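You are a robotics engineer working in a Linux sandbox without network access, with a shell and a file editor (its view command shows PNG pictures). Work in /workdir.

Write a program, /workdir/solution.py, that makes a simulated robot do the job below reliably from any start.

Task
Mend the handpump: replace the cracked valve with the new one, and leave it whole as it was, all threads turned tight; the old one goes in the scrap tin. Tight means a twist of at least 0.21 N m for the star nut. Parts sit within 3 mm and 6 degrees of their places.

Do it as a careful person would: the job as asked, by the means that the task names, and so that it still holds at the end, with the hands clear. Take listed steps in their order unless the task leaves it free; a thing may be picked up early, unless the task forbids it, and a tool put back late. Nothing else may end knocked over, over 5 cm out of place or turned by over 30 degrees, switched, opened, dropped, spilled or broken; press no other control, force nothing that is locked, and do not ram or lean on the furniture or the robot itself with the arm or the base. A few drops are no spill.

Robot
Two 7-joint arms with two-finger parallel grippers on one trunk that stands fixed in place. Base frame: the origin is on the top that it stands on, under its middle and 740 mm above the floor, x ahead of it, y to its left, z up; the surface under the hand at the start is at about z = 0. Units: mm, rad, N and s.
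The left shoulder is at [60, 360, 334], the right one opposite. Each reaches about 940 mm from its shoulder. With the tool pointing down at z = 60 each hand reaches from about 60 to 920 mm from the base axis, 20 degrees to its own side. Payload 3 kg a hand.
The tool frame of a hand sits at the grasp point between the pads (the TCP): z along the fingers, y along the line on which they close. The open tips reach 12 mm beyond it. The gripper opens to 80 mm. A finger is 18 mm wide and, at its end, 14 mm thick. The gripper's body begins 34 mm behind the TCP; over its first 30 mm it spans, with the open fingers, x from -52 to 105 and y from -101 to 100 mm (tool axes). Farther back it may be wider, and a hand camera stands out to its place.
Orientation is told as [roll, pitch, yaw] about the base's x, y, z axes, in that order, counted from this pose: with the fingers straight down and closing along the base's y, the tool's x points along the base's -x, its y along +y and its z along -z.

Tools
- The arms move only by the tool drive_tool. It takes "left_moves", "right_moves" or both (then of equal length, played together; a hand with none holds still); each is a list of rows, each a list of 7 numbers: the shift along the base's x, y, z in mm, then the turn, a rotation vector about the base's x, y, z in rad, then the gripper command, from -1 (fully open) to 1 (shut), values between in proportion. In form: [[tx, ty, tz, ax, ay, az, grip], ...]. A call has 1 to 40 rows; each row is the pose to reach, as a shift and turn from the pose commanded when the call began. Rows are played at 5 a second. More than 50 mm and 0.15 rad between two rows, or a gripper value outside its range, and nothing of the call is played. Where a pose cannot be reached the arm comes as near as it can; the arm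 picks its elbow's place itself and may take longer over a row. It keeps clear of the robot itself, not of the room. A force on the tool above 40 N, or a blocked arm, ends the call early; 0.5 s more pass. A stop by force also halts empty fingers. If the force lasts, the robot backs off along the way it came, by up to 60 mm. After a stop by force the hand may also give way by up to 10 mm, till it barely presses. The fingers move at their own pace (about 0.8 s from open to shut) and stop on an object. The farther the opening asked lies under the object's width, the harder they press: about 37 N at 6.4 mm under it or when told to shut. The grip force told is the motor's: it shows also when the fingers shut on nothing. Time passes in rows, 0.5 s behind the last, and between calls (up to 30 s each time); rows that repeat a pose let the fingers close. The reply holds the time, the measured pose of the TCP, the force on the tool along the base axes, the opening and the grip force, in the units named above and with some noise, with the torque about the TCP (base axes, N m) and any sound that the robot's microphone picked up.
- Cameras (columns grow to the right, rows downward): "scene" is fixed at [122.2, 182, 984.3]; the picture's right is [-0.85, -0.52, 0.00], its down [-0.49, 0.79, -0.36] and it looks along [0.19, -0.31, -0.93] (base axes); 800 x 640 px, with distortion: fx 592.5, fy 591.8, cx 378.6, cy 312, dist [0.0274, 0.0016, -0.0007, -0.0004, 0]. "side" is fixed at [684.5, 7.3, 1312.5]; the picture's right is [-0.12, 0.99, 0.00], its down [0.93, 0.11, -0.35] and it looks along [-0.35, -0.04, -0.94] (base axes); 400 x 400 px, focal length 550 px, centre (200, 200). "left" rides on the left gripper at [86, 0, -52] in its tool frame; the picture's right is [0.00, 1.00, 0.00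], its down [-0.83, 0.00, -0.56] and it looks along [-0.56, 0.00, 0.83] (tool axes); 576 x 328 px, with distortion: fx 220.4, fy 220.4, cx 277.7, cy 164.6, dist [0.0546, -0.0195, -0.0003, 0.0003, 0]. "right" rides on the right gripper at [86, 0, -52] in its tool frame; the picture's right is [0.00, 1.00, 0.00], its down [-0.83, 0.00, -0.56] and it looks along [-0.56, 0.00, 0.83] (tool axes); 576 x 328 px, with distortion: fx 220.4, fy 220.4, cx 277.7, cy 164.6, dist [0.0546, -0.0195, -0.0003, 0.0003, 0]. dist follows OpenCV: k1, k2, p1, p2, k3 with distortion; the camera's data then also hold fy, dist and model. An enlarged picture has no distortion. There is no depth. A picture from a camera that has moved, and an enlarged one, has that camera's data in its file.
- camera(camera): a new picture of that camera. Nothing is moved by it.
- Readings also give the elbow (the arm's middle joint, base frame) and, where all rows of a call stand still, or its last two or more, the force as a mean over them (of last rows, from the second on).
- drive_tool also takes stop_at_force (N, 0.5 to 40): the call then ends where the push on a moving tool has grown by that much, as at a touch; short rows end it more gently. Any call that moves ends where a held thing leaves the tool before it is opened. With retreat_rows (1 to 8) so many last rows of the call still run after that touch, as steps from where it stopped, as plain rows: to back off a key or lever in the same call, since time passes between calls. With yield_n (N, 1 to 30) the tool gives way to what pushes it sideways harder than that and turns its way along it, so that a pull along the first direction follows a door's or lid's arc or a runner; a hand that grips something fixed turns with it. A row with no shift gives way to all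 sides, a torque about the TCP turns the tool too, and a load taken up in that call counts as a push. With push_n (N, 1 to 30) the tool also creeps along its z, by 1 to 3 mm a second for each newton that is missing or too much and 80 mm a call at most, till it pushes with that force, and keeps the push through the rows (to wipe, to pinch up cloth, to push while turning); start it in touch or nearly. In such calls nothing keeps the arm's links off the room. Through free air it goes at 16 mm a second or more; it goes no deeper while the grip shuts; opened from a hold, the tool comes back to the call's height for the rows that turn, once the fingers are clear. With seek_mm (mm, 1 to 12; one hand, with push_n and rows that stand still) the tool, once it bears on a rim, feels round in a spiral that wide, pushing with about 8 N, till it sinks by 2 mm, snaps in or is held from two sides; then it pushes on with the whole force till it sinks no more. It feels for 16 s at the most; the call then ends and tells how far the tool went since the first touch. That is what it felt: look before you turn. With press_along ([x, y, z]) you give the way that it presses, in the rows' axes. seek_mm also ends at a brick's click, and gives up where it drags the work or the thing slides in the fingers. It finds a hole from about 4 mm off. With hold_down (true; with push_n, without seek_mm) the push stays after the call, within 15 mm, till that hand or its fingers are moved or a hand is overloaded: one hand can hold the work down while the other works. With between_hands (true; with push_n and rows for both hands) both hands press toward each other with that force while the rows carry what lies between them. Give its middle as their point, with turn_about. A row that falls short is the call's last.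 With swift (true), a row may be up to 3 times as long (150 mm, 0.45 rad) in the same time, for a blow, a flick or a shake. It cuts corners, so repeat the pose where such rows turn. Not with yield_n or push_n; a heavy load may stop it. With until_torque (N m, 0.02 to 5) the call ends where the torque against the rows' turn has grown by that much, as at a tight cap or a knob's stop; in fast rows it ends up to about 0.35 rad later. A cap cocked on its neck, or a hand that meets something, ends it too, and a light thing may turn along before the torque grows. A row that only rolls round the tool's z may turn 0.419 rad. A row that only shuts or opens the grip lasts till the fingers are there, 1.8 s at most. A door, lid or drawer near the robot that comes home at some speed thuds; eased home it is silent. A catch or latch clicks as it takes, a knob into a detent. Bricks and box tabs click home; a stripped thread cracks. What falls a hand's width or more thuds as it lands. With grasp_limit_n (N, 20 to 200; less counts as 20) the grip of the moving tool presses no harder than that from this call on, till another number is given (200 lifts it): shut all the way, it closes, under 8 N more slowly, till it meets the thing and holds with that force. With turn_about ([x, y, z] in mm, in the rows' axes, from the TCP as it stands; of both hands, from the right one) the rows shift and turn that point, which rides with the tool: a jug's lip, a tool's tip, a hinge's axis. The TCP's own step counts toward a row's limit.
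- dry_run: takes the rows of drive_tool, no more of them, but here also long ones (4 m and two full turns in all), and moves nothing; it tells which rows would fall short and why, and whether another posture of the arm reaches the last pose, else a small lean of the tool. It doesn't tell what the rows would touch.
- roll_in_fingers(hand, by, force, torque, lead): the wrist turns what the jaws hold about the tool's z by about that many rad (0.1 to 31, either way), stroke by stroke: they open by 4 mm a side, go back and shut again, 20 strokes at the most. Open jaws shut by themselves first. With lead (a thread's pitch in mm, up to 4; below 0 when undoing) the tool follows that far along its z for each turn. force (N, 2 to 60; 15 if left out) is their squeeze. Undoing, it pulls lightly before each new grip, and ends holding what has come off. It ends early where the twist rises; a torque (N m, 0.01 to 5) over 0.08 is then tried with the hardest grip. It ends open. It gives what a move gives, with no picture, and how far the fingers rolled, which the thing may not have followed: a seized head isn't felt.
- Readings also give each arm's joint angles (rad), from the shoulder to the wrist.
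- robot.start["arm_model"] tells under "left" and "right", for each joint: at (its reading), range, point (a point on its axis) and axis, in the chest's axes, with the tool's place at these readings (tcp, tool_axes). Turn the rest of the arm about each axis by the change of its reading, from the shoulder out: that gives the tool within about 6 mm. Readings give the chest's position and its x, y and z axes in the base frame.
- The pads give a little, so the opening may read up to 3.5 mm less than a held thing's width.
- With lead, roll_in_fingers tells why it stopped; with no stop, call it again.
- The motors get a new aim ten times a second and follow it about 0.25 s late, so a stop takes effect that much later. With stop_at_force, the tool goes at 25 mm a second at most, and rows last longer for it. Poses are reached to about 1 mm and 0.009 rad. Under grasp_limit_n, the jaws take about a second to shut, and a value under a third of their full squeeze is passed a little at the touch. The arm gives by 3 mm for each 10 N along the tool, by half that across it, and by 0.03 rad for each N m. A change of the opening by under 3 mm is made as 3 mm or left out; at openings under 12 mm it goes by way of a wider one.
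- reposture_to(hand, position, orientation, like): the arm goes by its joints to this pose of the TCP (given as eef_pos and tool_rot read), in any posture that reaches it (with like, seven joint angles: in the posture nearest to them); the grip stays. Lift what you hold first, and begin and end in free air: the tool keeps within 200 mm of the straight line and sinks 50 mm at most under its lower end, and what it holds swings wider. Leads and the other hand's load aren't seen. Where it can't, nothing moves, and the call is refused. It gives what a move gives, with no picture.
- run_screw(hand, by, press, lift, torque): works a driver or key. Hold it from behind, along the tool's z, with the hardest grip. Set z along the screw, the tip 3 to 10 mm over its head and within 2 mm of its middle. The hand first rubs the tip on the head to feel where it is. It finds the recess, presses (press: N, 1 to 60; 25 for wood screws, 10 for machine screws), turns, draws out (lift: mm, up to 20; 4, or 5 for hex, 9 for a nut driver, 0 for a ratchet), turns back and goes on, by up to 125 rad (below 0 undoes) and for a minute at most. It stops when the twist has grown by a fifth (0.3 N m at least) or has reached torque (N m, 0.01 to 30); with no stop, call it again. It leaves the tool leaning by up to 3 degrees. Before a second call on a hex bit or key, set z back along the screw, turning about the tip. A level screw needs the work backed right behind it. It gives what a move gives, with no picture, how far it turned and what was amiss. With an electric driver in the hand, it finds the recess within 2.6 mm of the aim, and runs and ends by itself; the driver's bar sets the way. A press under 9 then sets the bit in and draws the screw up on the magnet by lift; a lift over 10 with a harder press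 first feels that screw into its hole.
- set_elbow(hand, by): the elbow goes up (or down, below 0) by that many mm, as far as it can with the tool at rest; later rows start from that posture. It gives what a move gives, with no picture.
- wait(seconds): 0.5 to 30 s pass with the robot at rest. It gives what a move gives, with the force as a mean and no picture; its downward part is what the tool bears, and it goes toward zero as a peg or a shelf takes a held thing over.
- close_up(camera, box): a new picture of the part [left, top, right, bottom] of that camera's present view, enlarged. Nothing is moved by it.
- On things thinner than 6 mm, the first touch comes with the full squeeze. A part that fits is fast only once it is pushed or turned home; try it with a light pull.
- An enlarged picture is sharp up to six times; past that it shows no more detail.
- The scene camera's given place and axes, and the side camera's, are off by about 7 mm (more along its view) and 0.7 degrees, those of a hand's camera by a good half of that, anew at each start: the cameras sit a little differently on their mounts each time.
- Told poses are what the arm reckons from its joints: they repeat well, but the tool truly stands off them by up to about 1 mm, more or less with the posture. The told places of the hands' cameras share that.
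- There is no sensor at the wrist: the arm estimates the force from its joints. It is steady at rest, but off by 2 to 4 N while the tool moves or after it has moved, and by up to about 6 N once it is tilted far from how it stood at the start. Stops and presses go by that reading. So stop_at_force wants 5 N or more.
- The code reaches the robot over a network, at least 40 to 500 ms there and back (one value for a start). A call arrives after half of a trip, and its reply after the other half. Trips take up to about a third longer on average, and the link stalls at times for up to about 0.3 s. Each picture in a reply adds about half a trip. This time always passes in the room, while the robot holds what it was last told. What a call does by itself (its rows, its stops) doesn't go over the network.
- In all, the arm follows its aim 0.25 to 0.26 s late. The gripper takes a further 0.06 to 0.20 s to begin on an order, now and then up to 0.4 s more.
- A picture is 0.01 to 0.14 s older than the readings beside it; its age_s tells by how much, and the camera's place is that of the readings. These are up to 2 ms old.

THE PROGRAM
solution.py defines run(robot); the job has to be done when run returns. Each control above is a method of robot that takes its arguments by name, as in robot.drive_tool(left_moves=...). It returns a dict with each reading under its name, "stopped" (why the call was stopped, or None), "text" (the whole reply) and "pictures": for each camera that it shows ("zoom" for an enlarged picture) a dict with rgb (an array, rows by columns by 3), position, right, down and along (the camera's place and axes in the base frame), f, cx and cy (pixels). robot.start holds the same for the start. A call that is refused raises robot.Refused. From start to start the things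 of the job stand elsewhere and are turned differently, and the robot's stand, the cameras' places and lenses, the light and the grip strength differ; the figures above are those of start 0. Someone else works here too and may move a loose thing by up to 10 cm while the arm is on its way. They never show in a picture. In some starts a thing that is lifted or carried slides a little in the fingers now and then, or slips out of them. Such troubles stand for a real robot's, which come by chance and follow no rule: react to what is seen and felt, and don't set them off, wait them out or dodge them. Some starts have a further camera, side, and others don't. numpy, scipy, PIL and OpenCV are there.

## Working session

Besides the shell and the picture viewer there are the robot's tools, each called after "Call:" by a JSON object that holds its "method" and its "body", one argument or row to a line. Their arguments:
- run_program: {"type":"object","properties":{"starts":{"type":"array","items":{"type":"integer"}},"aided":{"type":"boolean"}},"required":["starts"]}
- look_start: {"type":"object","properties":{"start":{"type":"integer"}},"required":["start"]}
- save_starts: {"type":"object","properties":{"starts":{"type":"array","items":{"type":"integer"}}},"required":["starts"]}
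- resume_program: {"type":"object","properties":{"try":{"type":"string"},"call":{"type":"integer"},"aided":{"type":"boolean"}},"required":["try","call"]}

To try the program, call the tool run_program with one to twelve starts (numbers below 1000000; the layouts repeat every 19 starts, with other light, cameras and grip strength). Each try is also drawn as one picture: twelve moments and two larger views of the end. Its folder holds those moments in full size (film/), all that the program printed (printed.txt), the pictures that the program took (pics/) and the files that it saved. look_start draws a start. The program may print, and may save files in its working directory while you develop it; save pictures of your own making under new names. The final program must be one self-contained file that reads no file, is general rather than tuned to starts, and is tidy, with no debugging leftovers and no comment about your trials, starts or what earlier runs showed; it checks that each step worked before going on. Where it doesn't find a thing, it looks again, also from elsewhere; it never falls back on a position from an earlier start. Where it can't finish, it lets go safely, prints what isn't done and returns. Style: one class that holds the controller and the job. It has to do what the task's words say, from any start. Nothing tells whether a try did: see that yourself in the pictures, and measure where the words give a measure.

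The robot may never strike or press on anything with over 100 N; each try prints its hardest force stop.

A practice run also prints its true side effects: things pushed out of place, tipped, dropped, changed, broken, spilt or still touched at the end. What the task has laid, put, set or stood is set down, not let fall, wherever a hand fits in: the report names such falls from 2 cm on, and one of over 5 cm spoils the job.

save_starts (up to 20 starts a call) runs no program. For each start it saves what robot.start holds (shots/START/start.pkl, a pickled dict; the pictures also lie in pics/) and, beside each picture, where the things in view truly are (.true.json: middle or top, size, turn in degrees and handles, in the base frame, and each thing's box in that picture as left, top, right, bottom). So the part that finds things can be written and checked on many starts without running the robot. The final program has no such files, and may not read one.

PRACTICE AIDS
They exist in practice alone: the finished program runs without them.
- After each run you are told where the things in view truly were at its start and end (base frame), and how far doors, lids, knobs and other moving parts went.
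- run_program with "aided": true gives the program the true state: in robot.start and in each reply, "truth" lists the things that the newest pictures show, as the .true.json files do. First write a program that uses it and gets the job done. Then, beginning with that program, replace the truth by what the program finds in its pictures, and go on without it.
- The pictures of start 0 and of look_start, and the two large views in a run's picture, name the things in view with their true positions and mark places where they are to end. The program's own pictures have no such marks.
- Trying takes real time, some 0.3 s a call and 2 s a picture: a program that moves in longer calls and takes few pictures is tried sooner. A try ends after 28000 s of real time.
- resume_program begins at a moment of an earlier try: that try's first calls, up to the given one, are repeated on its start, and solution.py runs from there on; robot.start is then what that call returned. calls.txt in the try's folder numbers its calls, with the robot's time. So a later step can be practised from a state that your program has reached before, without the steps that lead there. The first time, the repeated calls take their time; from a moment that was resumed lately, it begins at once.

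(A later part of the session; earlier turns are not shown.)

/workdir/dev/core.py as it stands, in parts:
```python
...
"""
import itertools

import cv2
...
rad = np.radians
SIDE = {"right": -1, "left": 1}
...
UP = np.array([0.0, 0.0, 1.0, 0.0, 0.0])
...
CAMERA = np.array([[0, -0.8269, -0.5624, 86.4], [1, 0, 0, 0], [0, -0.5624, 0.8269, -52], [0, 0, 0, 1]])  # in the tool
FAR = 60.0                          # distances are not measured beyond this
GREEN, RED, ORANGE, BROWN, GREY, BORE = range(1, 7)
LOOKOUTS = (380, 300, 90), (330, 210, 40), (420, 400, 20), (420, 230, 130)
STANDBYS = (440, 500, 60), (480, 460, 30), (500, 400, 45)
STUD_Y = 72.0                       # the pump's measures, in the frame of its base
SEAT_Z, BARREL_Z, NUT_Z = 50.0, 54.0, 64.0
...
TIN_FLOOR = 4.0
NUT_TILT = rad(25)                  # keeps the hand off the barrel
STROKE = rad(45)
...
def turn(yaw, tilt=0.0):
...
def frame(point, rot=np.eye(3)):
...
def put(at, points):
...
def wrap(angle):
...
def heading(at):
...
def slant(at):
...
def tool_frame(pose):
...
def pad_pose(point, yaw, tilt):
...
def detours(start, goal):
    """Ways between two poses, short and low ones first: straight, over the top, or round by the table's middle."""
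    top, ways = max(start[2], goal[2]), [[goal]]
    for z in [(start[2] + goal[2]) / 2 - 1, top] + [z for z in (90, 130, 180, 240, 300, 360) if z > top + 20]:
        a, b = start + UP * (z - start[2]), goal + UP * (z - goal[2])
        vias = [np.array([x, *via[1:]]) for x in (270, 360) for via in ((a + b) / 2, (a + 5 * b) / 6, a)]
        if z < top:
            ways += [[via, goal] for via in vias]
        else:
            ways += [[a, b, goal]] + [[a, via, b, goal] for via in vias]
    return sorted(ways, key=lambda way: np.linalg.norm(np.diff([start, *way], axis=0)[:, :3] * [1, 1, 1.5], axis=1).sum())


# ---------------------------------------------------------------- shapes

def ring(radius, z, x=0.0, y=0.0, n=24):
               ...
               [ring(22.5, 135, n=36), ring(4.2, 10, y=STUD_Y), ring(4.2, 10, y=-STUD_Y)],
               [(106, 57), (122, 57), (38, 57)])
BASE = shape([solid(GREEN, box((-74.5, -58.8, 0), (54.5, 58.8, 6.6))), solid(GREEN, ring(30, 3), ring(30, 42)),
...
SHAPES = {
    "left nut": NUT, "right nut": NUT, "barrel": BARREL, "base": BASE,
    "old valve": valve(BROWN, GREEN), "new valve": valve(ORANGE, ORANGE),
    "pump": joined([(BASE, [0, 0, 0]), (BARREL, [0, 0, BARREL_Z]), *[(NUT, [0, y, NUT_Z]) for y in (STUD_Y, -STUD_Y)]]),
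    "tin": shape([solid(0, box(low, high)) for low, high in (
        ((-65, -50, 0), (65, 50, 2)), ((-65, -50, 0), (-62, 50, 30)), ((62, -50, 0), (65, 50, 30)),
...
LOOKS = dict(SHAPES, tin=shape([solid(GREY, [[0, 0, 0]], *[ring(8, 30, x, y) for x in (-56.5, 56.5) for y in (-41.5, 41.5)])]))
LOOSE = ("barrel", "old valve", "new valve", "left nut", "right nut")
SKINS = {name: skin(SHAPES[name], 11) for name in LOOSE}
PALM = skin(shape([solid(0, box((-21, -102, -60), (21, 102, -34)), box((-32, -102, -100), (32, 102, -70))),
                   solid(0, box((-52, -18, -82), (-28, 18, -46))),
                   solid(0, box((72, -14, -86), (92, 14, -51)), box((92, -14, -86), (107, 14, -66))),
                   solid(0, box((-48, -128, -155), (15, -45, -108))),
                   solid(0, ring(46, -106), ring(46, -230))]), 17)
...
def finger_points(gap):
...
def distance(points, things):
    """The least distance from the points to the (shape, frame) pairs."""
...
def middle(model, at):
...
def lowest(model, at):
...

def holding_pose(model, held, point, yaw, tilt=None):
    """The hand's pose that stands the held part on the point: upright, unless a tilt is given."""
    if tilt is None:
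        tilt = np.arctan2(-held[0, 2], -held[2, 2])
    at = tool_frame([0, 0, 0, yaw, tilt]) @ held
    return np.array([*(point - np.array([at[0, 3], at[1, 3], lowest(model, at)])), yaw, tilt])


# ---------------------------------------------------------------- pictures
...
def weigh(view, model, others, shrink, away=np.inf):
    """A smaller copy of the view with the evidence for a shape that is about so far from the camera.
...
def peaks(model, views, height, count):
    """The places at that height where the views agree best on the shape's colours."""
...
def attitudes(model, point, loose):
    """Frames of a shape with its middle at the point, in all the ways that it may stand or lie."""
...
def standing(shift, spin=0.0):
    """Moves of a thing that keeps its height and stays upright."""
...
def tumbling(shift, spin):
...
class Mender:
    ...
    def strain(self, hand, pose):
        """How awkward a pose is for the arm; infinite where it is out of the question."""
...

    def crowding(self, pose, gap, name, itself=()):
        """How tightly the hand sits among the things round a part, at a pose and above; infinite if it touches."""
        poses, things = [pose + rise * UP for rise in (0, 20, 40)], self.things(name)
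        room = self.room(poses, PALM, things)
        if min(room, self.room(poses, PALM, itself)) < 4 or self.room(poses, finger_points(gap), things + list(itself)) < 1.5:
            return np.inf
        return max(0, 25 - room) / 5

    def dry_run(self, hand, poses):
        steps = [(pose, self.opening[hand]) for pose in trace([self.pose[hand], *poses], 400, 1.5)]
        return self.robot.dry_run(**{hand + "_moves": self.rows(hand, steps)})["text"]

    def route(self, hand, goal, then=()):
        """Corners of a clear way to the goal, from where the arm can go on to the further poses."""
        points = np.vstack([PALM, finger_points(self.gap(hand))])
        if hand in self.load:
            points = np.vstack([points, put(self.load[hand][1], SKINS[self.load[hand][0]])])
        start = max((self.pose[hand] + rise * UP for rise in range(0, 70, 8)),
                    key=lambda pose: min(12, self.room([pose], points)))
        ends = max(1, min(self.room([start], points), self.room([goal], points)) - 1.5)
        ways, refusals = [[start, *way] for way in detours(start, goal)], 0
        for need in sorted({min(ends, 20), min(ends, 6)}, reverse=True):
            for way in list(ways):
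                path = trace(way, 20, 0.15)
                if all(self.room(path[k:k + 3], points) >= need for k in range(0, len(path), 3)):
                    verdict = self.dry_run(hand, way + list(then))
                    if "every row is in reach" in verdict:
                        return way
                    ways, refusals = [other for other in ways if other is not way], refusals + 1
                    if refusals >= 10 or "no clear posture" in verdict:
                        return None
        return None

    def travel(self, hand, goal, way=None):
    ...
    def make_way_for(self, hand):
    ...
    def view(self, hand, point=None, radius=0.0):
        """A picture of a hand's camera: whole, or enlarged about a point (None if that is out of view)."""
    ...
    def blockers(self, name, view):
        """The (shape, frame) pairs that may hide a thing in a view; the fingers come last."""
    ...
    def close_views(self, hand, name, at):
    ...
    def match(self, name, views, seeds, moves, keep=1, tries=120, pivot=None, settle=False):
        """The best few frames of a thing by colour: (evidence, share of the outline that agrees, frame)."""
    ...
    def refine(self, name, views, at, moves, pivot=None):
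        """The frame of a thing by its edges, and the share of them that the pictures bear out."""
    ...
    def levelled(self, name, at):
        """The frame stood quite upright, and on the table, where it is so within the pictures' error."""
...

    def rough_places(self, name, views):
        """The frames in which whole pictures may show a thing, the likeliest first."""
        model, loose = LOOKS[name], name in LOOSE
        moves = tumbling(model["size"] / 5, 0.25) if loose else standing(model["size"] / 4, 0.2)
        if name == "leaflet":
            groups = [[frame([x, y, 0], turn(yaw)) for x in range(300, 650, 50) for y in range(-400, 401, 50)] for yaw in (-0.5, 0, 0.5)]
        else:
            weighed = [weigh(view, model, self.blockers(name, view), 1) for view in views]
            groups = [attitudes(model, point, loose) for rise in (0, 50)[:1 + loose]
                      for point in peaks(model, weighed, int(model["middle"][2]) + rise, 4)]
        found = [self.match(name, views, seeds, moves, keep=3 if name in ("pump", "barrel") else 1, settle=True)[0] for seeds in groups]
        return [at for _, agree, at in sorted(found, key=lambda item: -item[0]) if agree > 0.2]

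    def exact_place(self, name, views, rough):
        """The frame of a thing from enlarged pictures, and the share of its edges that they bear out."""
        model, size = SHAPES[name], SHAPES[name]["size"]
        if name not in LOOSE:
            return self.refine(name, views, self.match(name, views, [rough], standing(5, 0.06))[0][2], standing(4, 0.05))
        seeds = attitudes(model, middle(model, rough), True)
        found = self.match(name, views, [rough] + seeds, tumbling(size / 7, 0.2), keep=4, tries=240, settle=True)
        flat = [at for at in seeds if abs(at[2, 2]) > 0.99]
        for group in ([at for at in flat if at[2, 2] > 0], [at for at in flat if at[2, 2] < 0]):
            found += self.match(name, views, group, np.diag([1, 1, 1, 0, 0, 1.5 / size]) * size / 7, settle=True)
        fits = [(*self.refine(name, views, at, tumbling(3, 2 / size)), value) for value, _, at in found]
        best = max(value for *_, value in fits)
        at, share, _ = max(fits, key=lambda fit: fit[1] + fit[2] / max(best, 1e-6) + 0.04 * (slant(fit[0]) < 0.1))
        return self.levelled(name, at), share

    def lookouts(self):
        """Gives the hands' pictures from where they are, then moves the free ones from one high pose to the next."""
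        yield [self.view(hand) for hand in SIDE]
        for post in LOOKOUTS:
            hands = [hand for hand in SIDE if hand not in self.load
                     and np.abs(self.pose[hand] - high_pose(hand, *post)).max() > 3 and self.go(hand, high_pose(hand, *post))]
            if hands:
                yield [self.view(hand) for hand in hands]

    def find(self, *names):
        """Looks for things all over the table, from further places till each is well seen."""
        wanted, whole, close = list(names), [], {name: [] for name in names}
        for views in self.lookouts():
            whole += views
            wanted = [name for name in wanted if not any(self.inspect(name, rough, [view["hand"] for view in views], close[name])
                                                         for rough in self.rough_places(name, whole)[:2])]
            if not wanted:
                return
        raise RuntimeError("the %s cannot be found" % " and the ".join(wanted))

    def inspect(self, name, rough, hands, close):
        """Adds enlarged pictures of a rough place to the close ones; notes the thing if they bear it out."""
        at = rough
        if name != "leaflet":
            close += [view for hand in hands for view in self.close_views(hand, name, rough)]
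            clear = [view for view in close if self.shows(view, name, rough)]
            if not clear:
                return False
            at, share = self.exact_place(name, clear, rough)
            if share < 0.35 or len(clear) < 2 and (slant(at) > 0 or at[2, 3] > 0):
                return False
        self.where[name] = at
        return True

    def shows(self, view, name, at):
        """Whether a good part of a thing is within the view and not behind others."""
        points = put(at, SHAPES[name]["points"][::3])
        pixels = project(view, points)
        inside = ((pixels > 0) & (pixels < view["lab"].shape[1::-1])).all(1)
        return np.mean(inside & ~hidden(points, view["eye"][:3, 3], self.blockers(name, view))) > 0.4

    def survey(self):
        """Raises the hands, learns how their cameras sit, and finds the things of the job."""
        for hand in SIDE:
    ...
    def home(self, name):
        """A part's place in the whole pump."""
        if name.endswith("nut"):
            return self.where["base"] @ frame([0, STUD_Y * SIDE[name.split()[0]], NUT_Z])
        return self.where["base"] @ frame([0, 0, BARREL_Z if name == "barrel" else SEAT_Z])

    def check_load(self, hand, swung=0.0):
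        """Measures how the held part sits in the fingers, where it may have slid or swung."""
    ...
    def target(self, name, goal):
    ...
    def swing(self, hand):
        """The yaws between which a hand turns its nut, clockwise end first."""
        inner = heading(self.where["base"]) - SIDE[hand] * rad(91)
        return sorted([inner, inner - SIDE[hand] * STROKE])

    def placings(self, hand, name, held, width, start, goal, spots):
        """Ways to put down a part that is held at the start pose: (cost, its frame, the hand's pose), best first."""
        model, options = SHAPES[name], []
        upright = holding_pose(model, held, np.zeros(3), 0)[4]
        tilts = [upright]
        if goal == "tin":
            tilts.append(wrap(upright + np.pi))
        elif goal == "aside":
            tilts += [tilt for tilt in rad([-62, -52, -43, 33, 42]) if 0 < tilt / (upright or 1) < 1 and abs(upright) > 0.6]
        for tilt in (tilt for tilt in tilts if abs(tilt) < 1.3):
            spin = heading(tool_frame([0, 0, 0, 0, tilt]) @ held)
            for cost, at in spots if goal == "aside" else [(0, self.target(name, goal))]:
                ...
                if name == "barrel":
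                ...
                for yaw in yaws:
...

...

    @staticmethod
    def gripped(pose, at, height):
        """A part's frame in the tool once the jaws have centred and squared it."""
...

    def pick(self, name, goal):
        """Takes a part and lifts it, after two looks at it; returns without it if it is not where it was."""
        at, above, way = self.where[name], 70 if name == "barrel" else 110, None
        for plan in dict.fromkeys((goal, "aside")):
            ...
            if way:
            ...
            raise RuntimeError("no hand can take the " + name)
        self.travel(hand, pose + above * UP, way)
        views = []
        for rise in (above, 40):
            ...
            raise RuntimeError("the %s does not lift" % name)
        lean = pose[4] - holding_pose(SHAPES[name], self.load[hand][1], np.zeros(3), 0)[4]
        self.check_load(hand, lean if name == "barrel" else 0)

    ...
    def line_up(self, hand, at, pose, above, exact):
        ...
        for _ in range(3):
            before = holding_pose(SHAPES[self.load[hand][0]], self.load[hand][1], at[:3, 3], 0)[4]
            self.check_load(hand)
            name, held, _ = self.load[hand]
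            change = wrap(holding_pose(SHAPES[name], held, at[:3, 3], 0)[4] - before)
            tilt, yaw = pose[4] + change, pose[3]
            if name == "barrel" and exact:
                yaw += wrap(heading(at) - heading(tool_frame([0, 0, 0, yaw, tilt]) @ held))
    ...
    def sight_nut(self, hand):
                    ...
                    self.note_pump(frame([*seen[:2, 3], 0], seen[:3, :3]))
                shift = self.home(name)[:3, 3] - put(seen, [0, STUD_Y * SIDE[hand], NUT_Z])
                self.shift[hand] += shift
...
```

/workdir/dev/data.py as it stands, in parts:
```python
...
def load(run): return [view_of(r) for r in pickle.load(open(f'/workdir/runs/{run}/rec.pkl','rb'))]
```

```bash
cd /workdir/dev && cp core.py core_019.py && python - <<'P'
s=open('core.py').read()
def rep(a,b,n=1):
    global s
    assert s.count(a)==n,(a,s.count(a))
    s=s.replace(a,b)
def between(a,b,new):
    global s
    i=s.index(a); j=s.index(b,i)
    s=s[:i]+new+s[j:]
rep("import itertools\n","import heapq\nimport itertools\n")
rep('''            ways += [[a, b, goal]] + [[a, via, b, goal] for via in vias]
''','''            ways += [[a + (b - a) * share, goal] for share in (0.2, 0.4, 0.6, 0.8)]
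            ways += [[a, b, goal]] + [[a, via, b, goal] for via in vias]
''')
rep('''# ---------------------------------------------------------------- shapes
''','''def cheapest(options, extra):
    """Gives (cost, ...) options by rising cost, adding an extra cost that is worked out only when it matters."""
    waiting = []
    for rank, (cost, *rest) in enumerate(sorted(options, key=lambda option: option[0]) + [(np.inf,)]):
        while waiting and waiting[0][0] <= cost:
            total, _, option = heapq.heappop(waiting)
            yield total, *option
        if cost == np.inf:
            return
        cost += extra(*rest)
        if cost < np.inf:
            heapq.heappush(waiting, (cost, rank, rest))


# ---------------------------------------------------------------- shapes
''')
rep('''    at = tool_frame([0, 0, 0, yaw, tilt]) @ held
    return np.array([*(point - np.array([at[0, 3], at[1, 3], lowest(model, at)])), yaw, tilt])
''','''    at = tool_frame([0, 0, 0, yaw, tilt]) @ held
    foot = at[:2, 3] if slant(at) < 0.4 else middle(model, at)[:2]
    return np.array([*(point - np.array([*foot, lowest(model, at)])), yaw, tilt])
''')
rep('''    """The hand's pose that stands the held part on the point: upright, unless a tilt is given."""
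    if tilt is None:
        tilt = np.arctan2(-held[0, 2], -held[2, 2])
''','''    """The hand's pose that sets the held part down on the point."""
''')
rep("def holding_pose(model, held, point, yaw, tilt=None):",'''def upright_tilt(held):
    """The hand's tilt at which the held part is upright."""
    return np.arctan2(-held[0, 2], -held[2, 2])


def holding_pose(model, held, point, yaw, tilt):''')
rep('''lean = pose[4] - holding_pose(SHAPES[name], self.load[hand][1], np.zeros(3), 0)[4]
        self.check_load(hand, lean if name == "barrel" else 0)''','''self.check_load(hand, pose[4] - upright_tilt(self.load[hand][1]) if name == "barrel" else 0)''')
rep('''            before = holding_pose(SHAPES[self.load[hand][0]], self.load[hand][1], at[:3, 3], 0)[4]
''','''            before = upright_tilt(self.load[hand][1])
''')
rep('''            change = wrap(holding_pose(SHAPES[name], held, at[:3, 3], 0)[4] - before)
            tilt, yaw = pose[4] + change, pose[3]
''','''            yaw, tilt = pose[3], np.clip(pose[4] + wrap(upright_tilt(held) - before), *TILTS)
''')
rep('''NUT_TILT = rad(25)''','''TILTS = rad(-62), rad(47)           # how far a hand may lean, and stay clear of the table
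NUT_TILT = rad(25)''')
between('    def crowding(','    def dry_run(','''    def crowding(self, pose, gap, things, itself=()):
        """How tightly the hand sits among the things round a part, at a pose and above; infinite if it touches."""
        poses = [pose + rise * UP for rise in (0, 20, 40, 65, 90)]
        room = self.room(poses, PALM, things)
        if (min(room, self.room(poses, PALM, itself)) < 4
                or self.room(poses, finger_points(gap), [*things, *itself]) < 1.5):
            return np.inf
        return max(0, 25 - room) / 5

''')
# finding
between('    def rough_places(','    def lookouts(','''    def rough_places(self, name, views):
        """The frames in which whole pictures may show a thing, the likeliest first."""
        model, loose = LOOKS[name], name in LOOSE
        moves = tumbling(model["size"] / 5, 0.25) if loose else standing(model["size"] / 4, 0.2)
        if name == "leaflet":
            groups = [[frame([x, y, 0], turn(yaw)) for x in range(300, 650, 50) for y in range(-400, 401, 50)]
                      for yaw in (-0.5, 0, 0.5)]
        else:
            weighed = [weigh(view, model, self.blockers(name, view), 1) for view in views]
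            groups = [attitudes(model, point, loose) for rise in (0, 50)[:1 + loose]
                      for point in peaks(model, weighed, int(model["middle"][2]) + rise, 4)]
        found, places = [self.match(name, views, seeds, moves, settle=True)[0] for seeds in groups], []
        for _, agree, at in sorted(found, key=lambda item: -item[0]):
            point = middle(model, at)
            if (agree > 0.2 and (np.abs(point - WORKSPACE[0]) < WORKSPACE[1]).all()
                    and all(np.linalg.norm(point - middle(model, other)) > model["size"] for other in places)):
                places.append(at)
        return places

    def exact_place(self, name, views, rough):
        """The frame of a thing from enlarged pictures, and the share of its edges that they bear out."""
        model, size, loose = LOOKS[name], SHAPES[name]["size"], name in LOOSE
        moves = tumbling(size / 7, 0.2) if loose else standing(size / 7, 0.15)
        found = [(-np.inf, 0, rough)]
        for _ in range(2):
            best = max(found, key=lambda item: item[0])[2]
            seeds = attitudes(model, middle(model, best), loose)
            found += self.match(name, views, [best] + seeds, moves, keep=3, tries=40 * len(moves), settle=True)
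        best = max(found, key=lambda item: item[0])[2]
        if loose:
            for side in (1, -1):
                flat = [at for at in seeds if side * at[2, 2] > 0.99]
                found += self.match(name, views, flat, moves[[0, 1, 2, 5]], settle=True)
        if name == "barrel":
            for spin in range(45, 360, 45):
                found += self.match(name, views, [best @ frame(np.zeros(3), turn(rad(spin)))], moves / 2, settle=True)
        top = max(value for value, *_ in found)
        moves = tumbling(3, 2 / size) if loose else standing(4, 0.05)
        fits = [(*self.refine(name, views, at, moves), value / max(top, 0.01)) for value, _, at in found[1:]]
        at, share, _ = max(fits, key=lambda fit: fit[1] + fit[2] + 0.04 * (slant(fit[0]) < 0.1))
        return self.levelled(name, at), share

''')
between('    def find(','    def shows(','''    def find(self, *names):
        """Looks for things all over the table, from further places till each is well seen."""
        whole, close, doubtful = [], {name: [] for name in names}, {}
        for views in self.lookouts():
            whole = whole[-2:] + views
            for name in (name for name in names if name not in self.where):
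                fits = []
                for rough in self.rough_places(name, whole)[:3]:
                    at, share = self.inspect(name, rough, [view["hand"] for view in views], close[name])
                    if share > (0.68 if name in LOOSE else 0.3):
                        self.where[name] = at
                        break
                    fits += [(share, at)] * (share > 0.45)
                if fits:
                    doubtful[name] = max(fits, key=lambda fit: fit[0])[1]
            if all(name in self.where for name in names):
                return
        self.where = {**doubtful, **self.where}
        for name in names:
            if name not in self.where:
                raise RuntimeError("the %s cannot be found" % name)

    def inspect(self, name, rough, hands, close):
        """Adds enlarged pictures of a rough place to the close ones; returns the frame in them and its share."""
        if name == "leaflet":
            return rough, 1.0
        close += [view for hand in hands for view in self.close_views(hand, name, rough)]
        clear = {tuple(view["told"][:3, 3].round(-1)): view for view in close if self.shows(view, name, rough)}
        if not clear:
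            return rough, 0.0
        at, share = self.exact_place(name, list(clear.values())[-4:], rough)
        return at, share if len(clear) > 1 or slant(at) == at[2, 3] == 0 else min(share, 0.5)

''')
rep('''LOOKOUTS = ''','''WORKSPACE = (300, 0, 50), (380, 580, 80)    # its middle and half its size
LOOKOUTS = ''')
rep('''            return self.where["base"] @ frame([0, STUD_Y * SIDE[name.split()[0]], NUT_Z])
''','''            side = SIDE[name.split()[0]] * np.sign(self.where["base"][1, 1])
            return self.where["base"] @ frame([0, STUD_Y * side, NUT_Z])
''')
rep('''shift = self.home(name)[:3, 3] - put(seen, [0, STUD_Y * SIDE[hand], NUT_Z])''','''shift = (self.home(name) - seen @ np.linalg.inv(self.where["base"]) @ self.home(name))[:3, 3]''')
rep('''inner = heading(self.where["base"]) - SIDE[hand] * rad(91)''','''inner = wrap(2 * heading(self.where["base"])) / 2 - SIDE[hand] * rad(91)''')
between('    def placings(','    @staticmethod\n    def gripped','''    def placing_tilts(self, name, held, start, goal):
        """(cost, tilt) to put down a held part: upright, so that it falls upright, or lying as it was taken."""
        upright = upright_tilt(held)
        if goal == "tin":
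            tilts = [(0, upright), (0, wrap(upright + np.pi))]
        elif goal == "pump" or abs(upright - start[4]) < 0.3:
            tilts = [(0, upright)]
        else:
            tilts = [(6 * abs(upright - tilt), tilt) for tilt in (upright, *rad([-61, -52, -43, 33, 40, 46]))
                     if 0 < tilt / upright <= 1 and (name != "barrel" or abs(upright - tilt) < 0.3)]
            tilts += [(12, start[4])] * (name == "barrel")
        return [(cost, tilt) for cost, tilt in tilts if TILTS[0] <= tilt <= TILTS[1]]

    def placings(self, hand, name, held, width, start, goal, spots):
        """Ways to put down a part that is held at the start pose: (cost, its frame, the hand's pose), best first."""
        model, things, options = SHAPES[name], self.things(name), []
        gap = min(80, width + (23 if name == "barrel" else 12))
        for extra, tilt in self.placing_tilts(name, held, start, goal):
            level = holding_pose(model, held, self.target(name, goal)[:3, 3] if goal == "pump" else np.zeros(3), 0, tilt)
            stood, group = tool_frame(level) @ held, []
            if self.crowding(level, gap, [], [(model, stood)]) == np.inf:
                continue
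            for cost, at in spots if goal == "aside" else [(0, self.target(name, goal))]:
                yaws = -SIDE[hand] * rad(np.arange(-150, 256, 30 if goal == "aside" else 15))
                if name == "barrel" and abs(tilt - start[4]) < 0.3 > slant(stood) or name == "barrel" and goal == "pump":
                    yaws = heading(at) - heading(stood) + np.arange(-2, 3, 1 if goal == "aside" else 2) * np.pi
                elif name.endswith("nut") and goal == "pump":
                    yaws = self.swing(hand)[1:] if name.startswith(hand) and abs(tilt - NUT_TILT) < 0.2 else []
                for yaw in yaws:
                    pose = holding_pose(model, held, at[:3, 3], yaw, tilt)
                    effort = self.strain(hand, pose) + (1 if name == "barrel" else 0.4) * abs(yaw - start[3])
                    if name == "barrel" and slant(stood) > 0.4:
                        azimuth = np.arctan2(pose[1] - 360 * SIDE[hand], pose[0] - 60)
                        effort += 5 * abs(np.cos(yaw - azimuth)) + 2 * self.rng.random()
                    group.append((extra + cost + effort, at, pose))
            options += sorted(group, key=lambda option: option[0])[:40]

        def tightness(at, pose):
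            apart = distance(put(tool_frame(pose) @ held, SKINS[name]), things) if goal == "aside" else FAR
            return self.crowding(pose, gap, things) + (FAR - apart) / 20 if apart > 15 else np.inf
        return cheapest(options, tightness)

    def grasps(self, name, goal):
        """Ways to take a part, best first: (cost, hand, pose, height, width, the best poses to put it at the goal)."""
        at, model, options, sequels = self.where[name], SHAPES[name], [], {}
        axis, upright = at[:3, 2], slant(at) < 0.1
        spots = self.spots(name, middle(model, at))[:40] if goal == "aside" else None
        first = heading(at) if upright else np.arctan2(axis[1], axis[0])
        yaws = first + np.arange(-24, 25) * np.pi / 12
        tilts = rad([0, 12.5, 25] if upright else [-55, -45, -30, -15, 0, 15, 25, 35, 45])
        for hand, (rank, (height, width)), yaw, tilt in itertools.product(SIDE, enumerate(model["grips"]), yaws, tilts):
            pose, skew = pad_pose(put(at, [0, 0, height]), yaw, tilt), abs(axis @ turn(yaw)[:, 1])
            askew = abs(np.sin(yaw - heading(at))) if name == "barrel" and slant(at) < 0.3 else 0
            if skew < 0.3:
                options.append((self.strain(hand, pose) + 15 * skew + 8 * askew + 1.5 * rank, hand, pose, height, width, []))

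        def further_cost(hand, pose, height, width, ends):
            cost = self.crowding(pose, min(80, width + 22), self.things(name), [(model, at)])
            if cost == np.inf:
                return cost
            held = self.gripped(pose, at, height)
            key = (hand, height, round(pose[3]), *held[:3, 2].round(1), *held[:3, 0].round(1) * (name == "barrel"))
            if key not in sequels:
                sequels[key] = list(itertools.islice(self.placings(hand, name, held, width, pose, goal, spots), 4))
            ends += [end for total, _, end in sequels[key] if total < sequels[key][0][0] + 3]
            return cost + (sequels[key][0][0] if ends else np.inf)
        return cheapest(options, further_cost)

    def can_go_on(self, hand, way, pose, ends):
        """Whether the arm, having gone the way to the pose, can go on to one of the end poses."""
        return any(self.dry_run(hand, way + [pose, pose + 100 * UP, end + 80 * UP, end]).count(IN_REACH) for end in ends)

''')
rep('''if "every row is in reach" in verdict:''','''if IN_REACH in verdict:''')
rep('''FAR = 60.0 ''','''IN_REACH = "every row is in reach"
FAR = 60.0 ''')
rep('''.count(IN_REACH) for end in ends)''',''' for end in ends)''')
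rep('''        return any(self.dry_run(hand, way + [pose, pose + 100''','''        return any(IN_REACH in self.dry_run(hand, way + [pose, pose + 100''')
between('''        at, above, way = self.where[name], 70''','''        self.travel(hand, pose + above * UP, way)
        views = []''','''        at, above = self.where[name], 70 if name == "barrel" else 110
        plans = (itertools.islice(self.grasps(name, plan), 60) for plan in dict.fromkeys((goal, "aside")))
        for _, hand, pose, height, width, ends in itertools.chain.from_iterable(plans):
            self.make_way_for(hand)
            way = self.route(hand, pose + above * UP, [pose])
            if way and (slant(at) < 0.3 or self.can_go_on(hand, way, pose, ends)):
                break
        else:
            del self.where[name]
            raise RuntimeError("no hand can take the " + name)
''')
rep('''grips''','''grips''',s.count('grips'))
rep("[(106, 57), (122, 57), (38, 57)])","[(106, 57), (122, 57), (65, 57), (32, 57)])")
open('core.py','w').write(s)
P
python -c "import core" && cat t6.py | head -50
```

```text
# planning with stand-in perception
import sys,time,json,pickle,numpy as np
from core import *
from fake import Fake
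np.set_printoptions(suppress=True,linewidth=170)
class F(Fake):
    def drive_tool(s,**kw):
        out=super().drive_tool(**kw)
        for h in SIDE:
            if h+'_moves' in kw:
                g=40*(1-kw[h+'_moves'][-1][6]); s.st[h+'_finger_gap']=max(g,s.width) if g<s.width else g
                if kw.get('stop_at_force')==8:
                    s.st[h+'_eef_pos'][2]+=12; return dict(s.st,stopped='touch')
        return dict(s.st,stopped=None)
class P(Mender):
    verbose=True
    def survey(s):
        tr={t['name']:t for t in s.robot.tr}
        for f in ('left','right','side'):
            try: tr.update({t['name']:t for t in json.load(open(f'/workdir/shots/{s.robot.k}/pics/000_{f}.true.json'))['things']})
            except FileNotFoundError: pass
        b=tr['pump barrel']['centre']; s.note_pump(frame([b[0]+20,b[1],0]))
        s.where['tin']=frame([*tr['pump scrap']['top'][:2],0],turn(rad(tr['pump scrap']['yaw'])))
        s.where['new valve']=frame([*tr['new valve']['centre'][:2],0])
        l=tr['leaflet']; s.where['leaflet']=frame([*l['centre'][:2],0],turn(rad(l['yaw']+90)))@frame([-96.5,0,0])
        for h in SIDE: s.pose[h]=high_pose(h,*LOOKOUTS[0]); s.aim[h]=tool_frame(s.pose[h]); s.robot.st[h+'_eef_pos']=s.pose[h][:3].tolist(); s.robot.st[h+'_tool_rot']=[0,0,s.pose[h][3]]
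        s.now=dict(s.robot.st)
    def is_bare(s,p): return np.abs(p[:,1]).max()<540 and distance(p+[0,0,1],s.things())>10
    def view(s,*a): return None
    def close_views(s,*a): return []
    def confirm(s,*a): return True
    def check_load(s,*a): pass
    def sight_nut(s,h): s.grip(h,60); s.travel(h,s.nut_pose(h,45,np.mean(s.swing(h))))
    def leave_nut(s,h): s.grip(h,46); s.move(h,s.nut_pose(h,40,np.mean(s.swing(h)))); s.where[h+' nut']=s.home(h+' nut')
    def undo(s,h): s.robot.width=30; s.fast=False; super().undo(h)
    def catch_thread(s,h): s.fast=True; super().catch_thread(h)
    def is_fast(s,h): return s.fast
    def twist(s,h): return float(s.gap(h)<35)
    def pick(s,name,goal): s.robot.width=SHAPES[name]['grips'][0][1]-1; super().pick(name,goal)
    def grasps(s,name,goal):
        t=time.time(); out=super().grasps(name,goal)
        if not out or time.time()-t>16: print('\n  grasps',name,goal,len(out),'%.1fs'%(time.time()-t),[(h[0],*np.degrees(p[3:]).round().tolist(),hh) for h,p,hh,w in out[:4]])
        return out
    def route(s,hand,goal,then=()):
        t=time.time(); out=super().route(hand,goal,then)
        if (hand in s.load and then and 'valve' not in s.load[hand][0] and abs(goal[0]-s.where['base'][0,3])+abs(goal[1]-s.where['base'][1,3])>80) or out is None: print(hand[0],(s.load.get(hand) or ['-'])[0][:5],*goal[:3].round().astype(int),'|',*np.degrees(goal[3:]).round().astype(int),'z',out and max(int(p[2]) for p in out),len(out or []),end='; ')
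        return out
if __name__=='__main__':
  for n in sys.argv[1:]:
    r=F(int(n)); r.k=n; r.width=0; t=time.time(); print('=====',n); 
```

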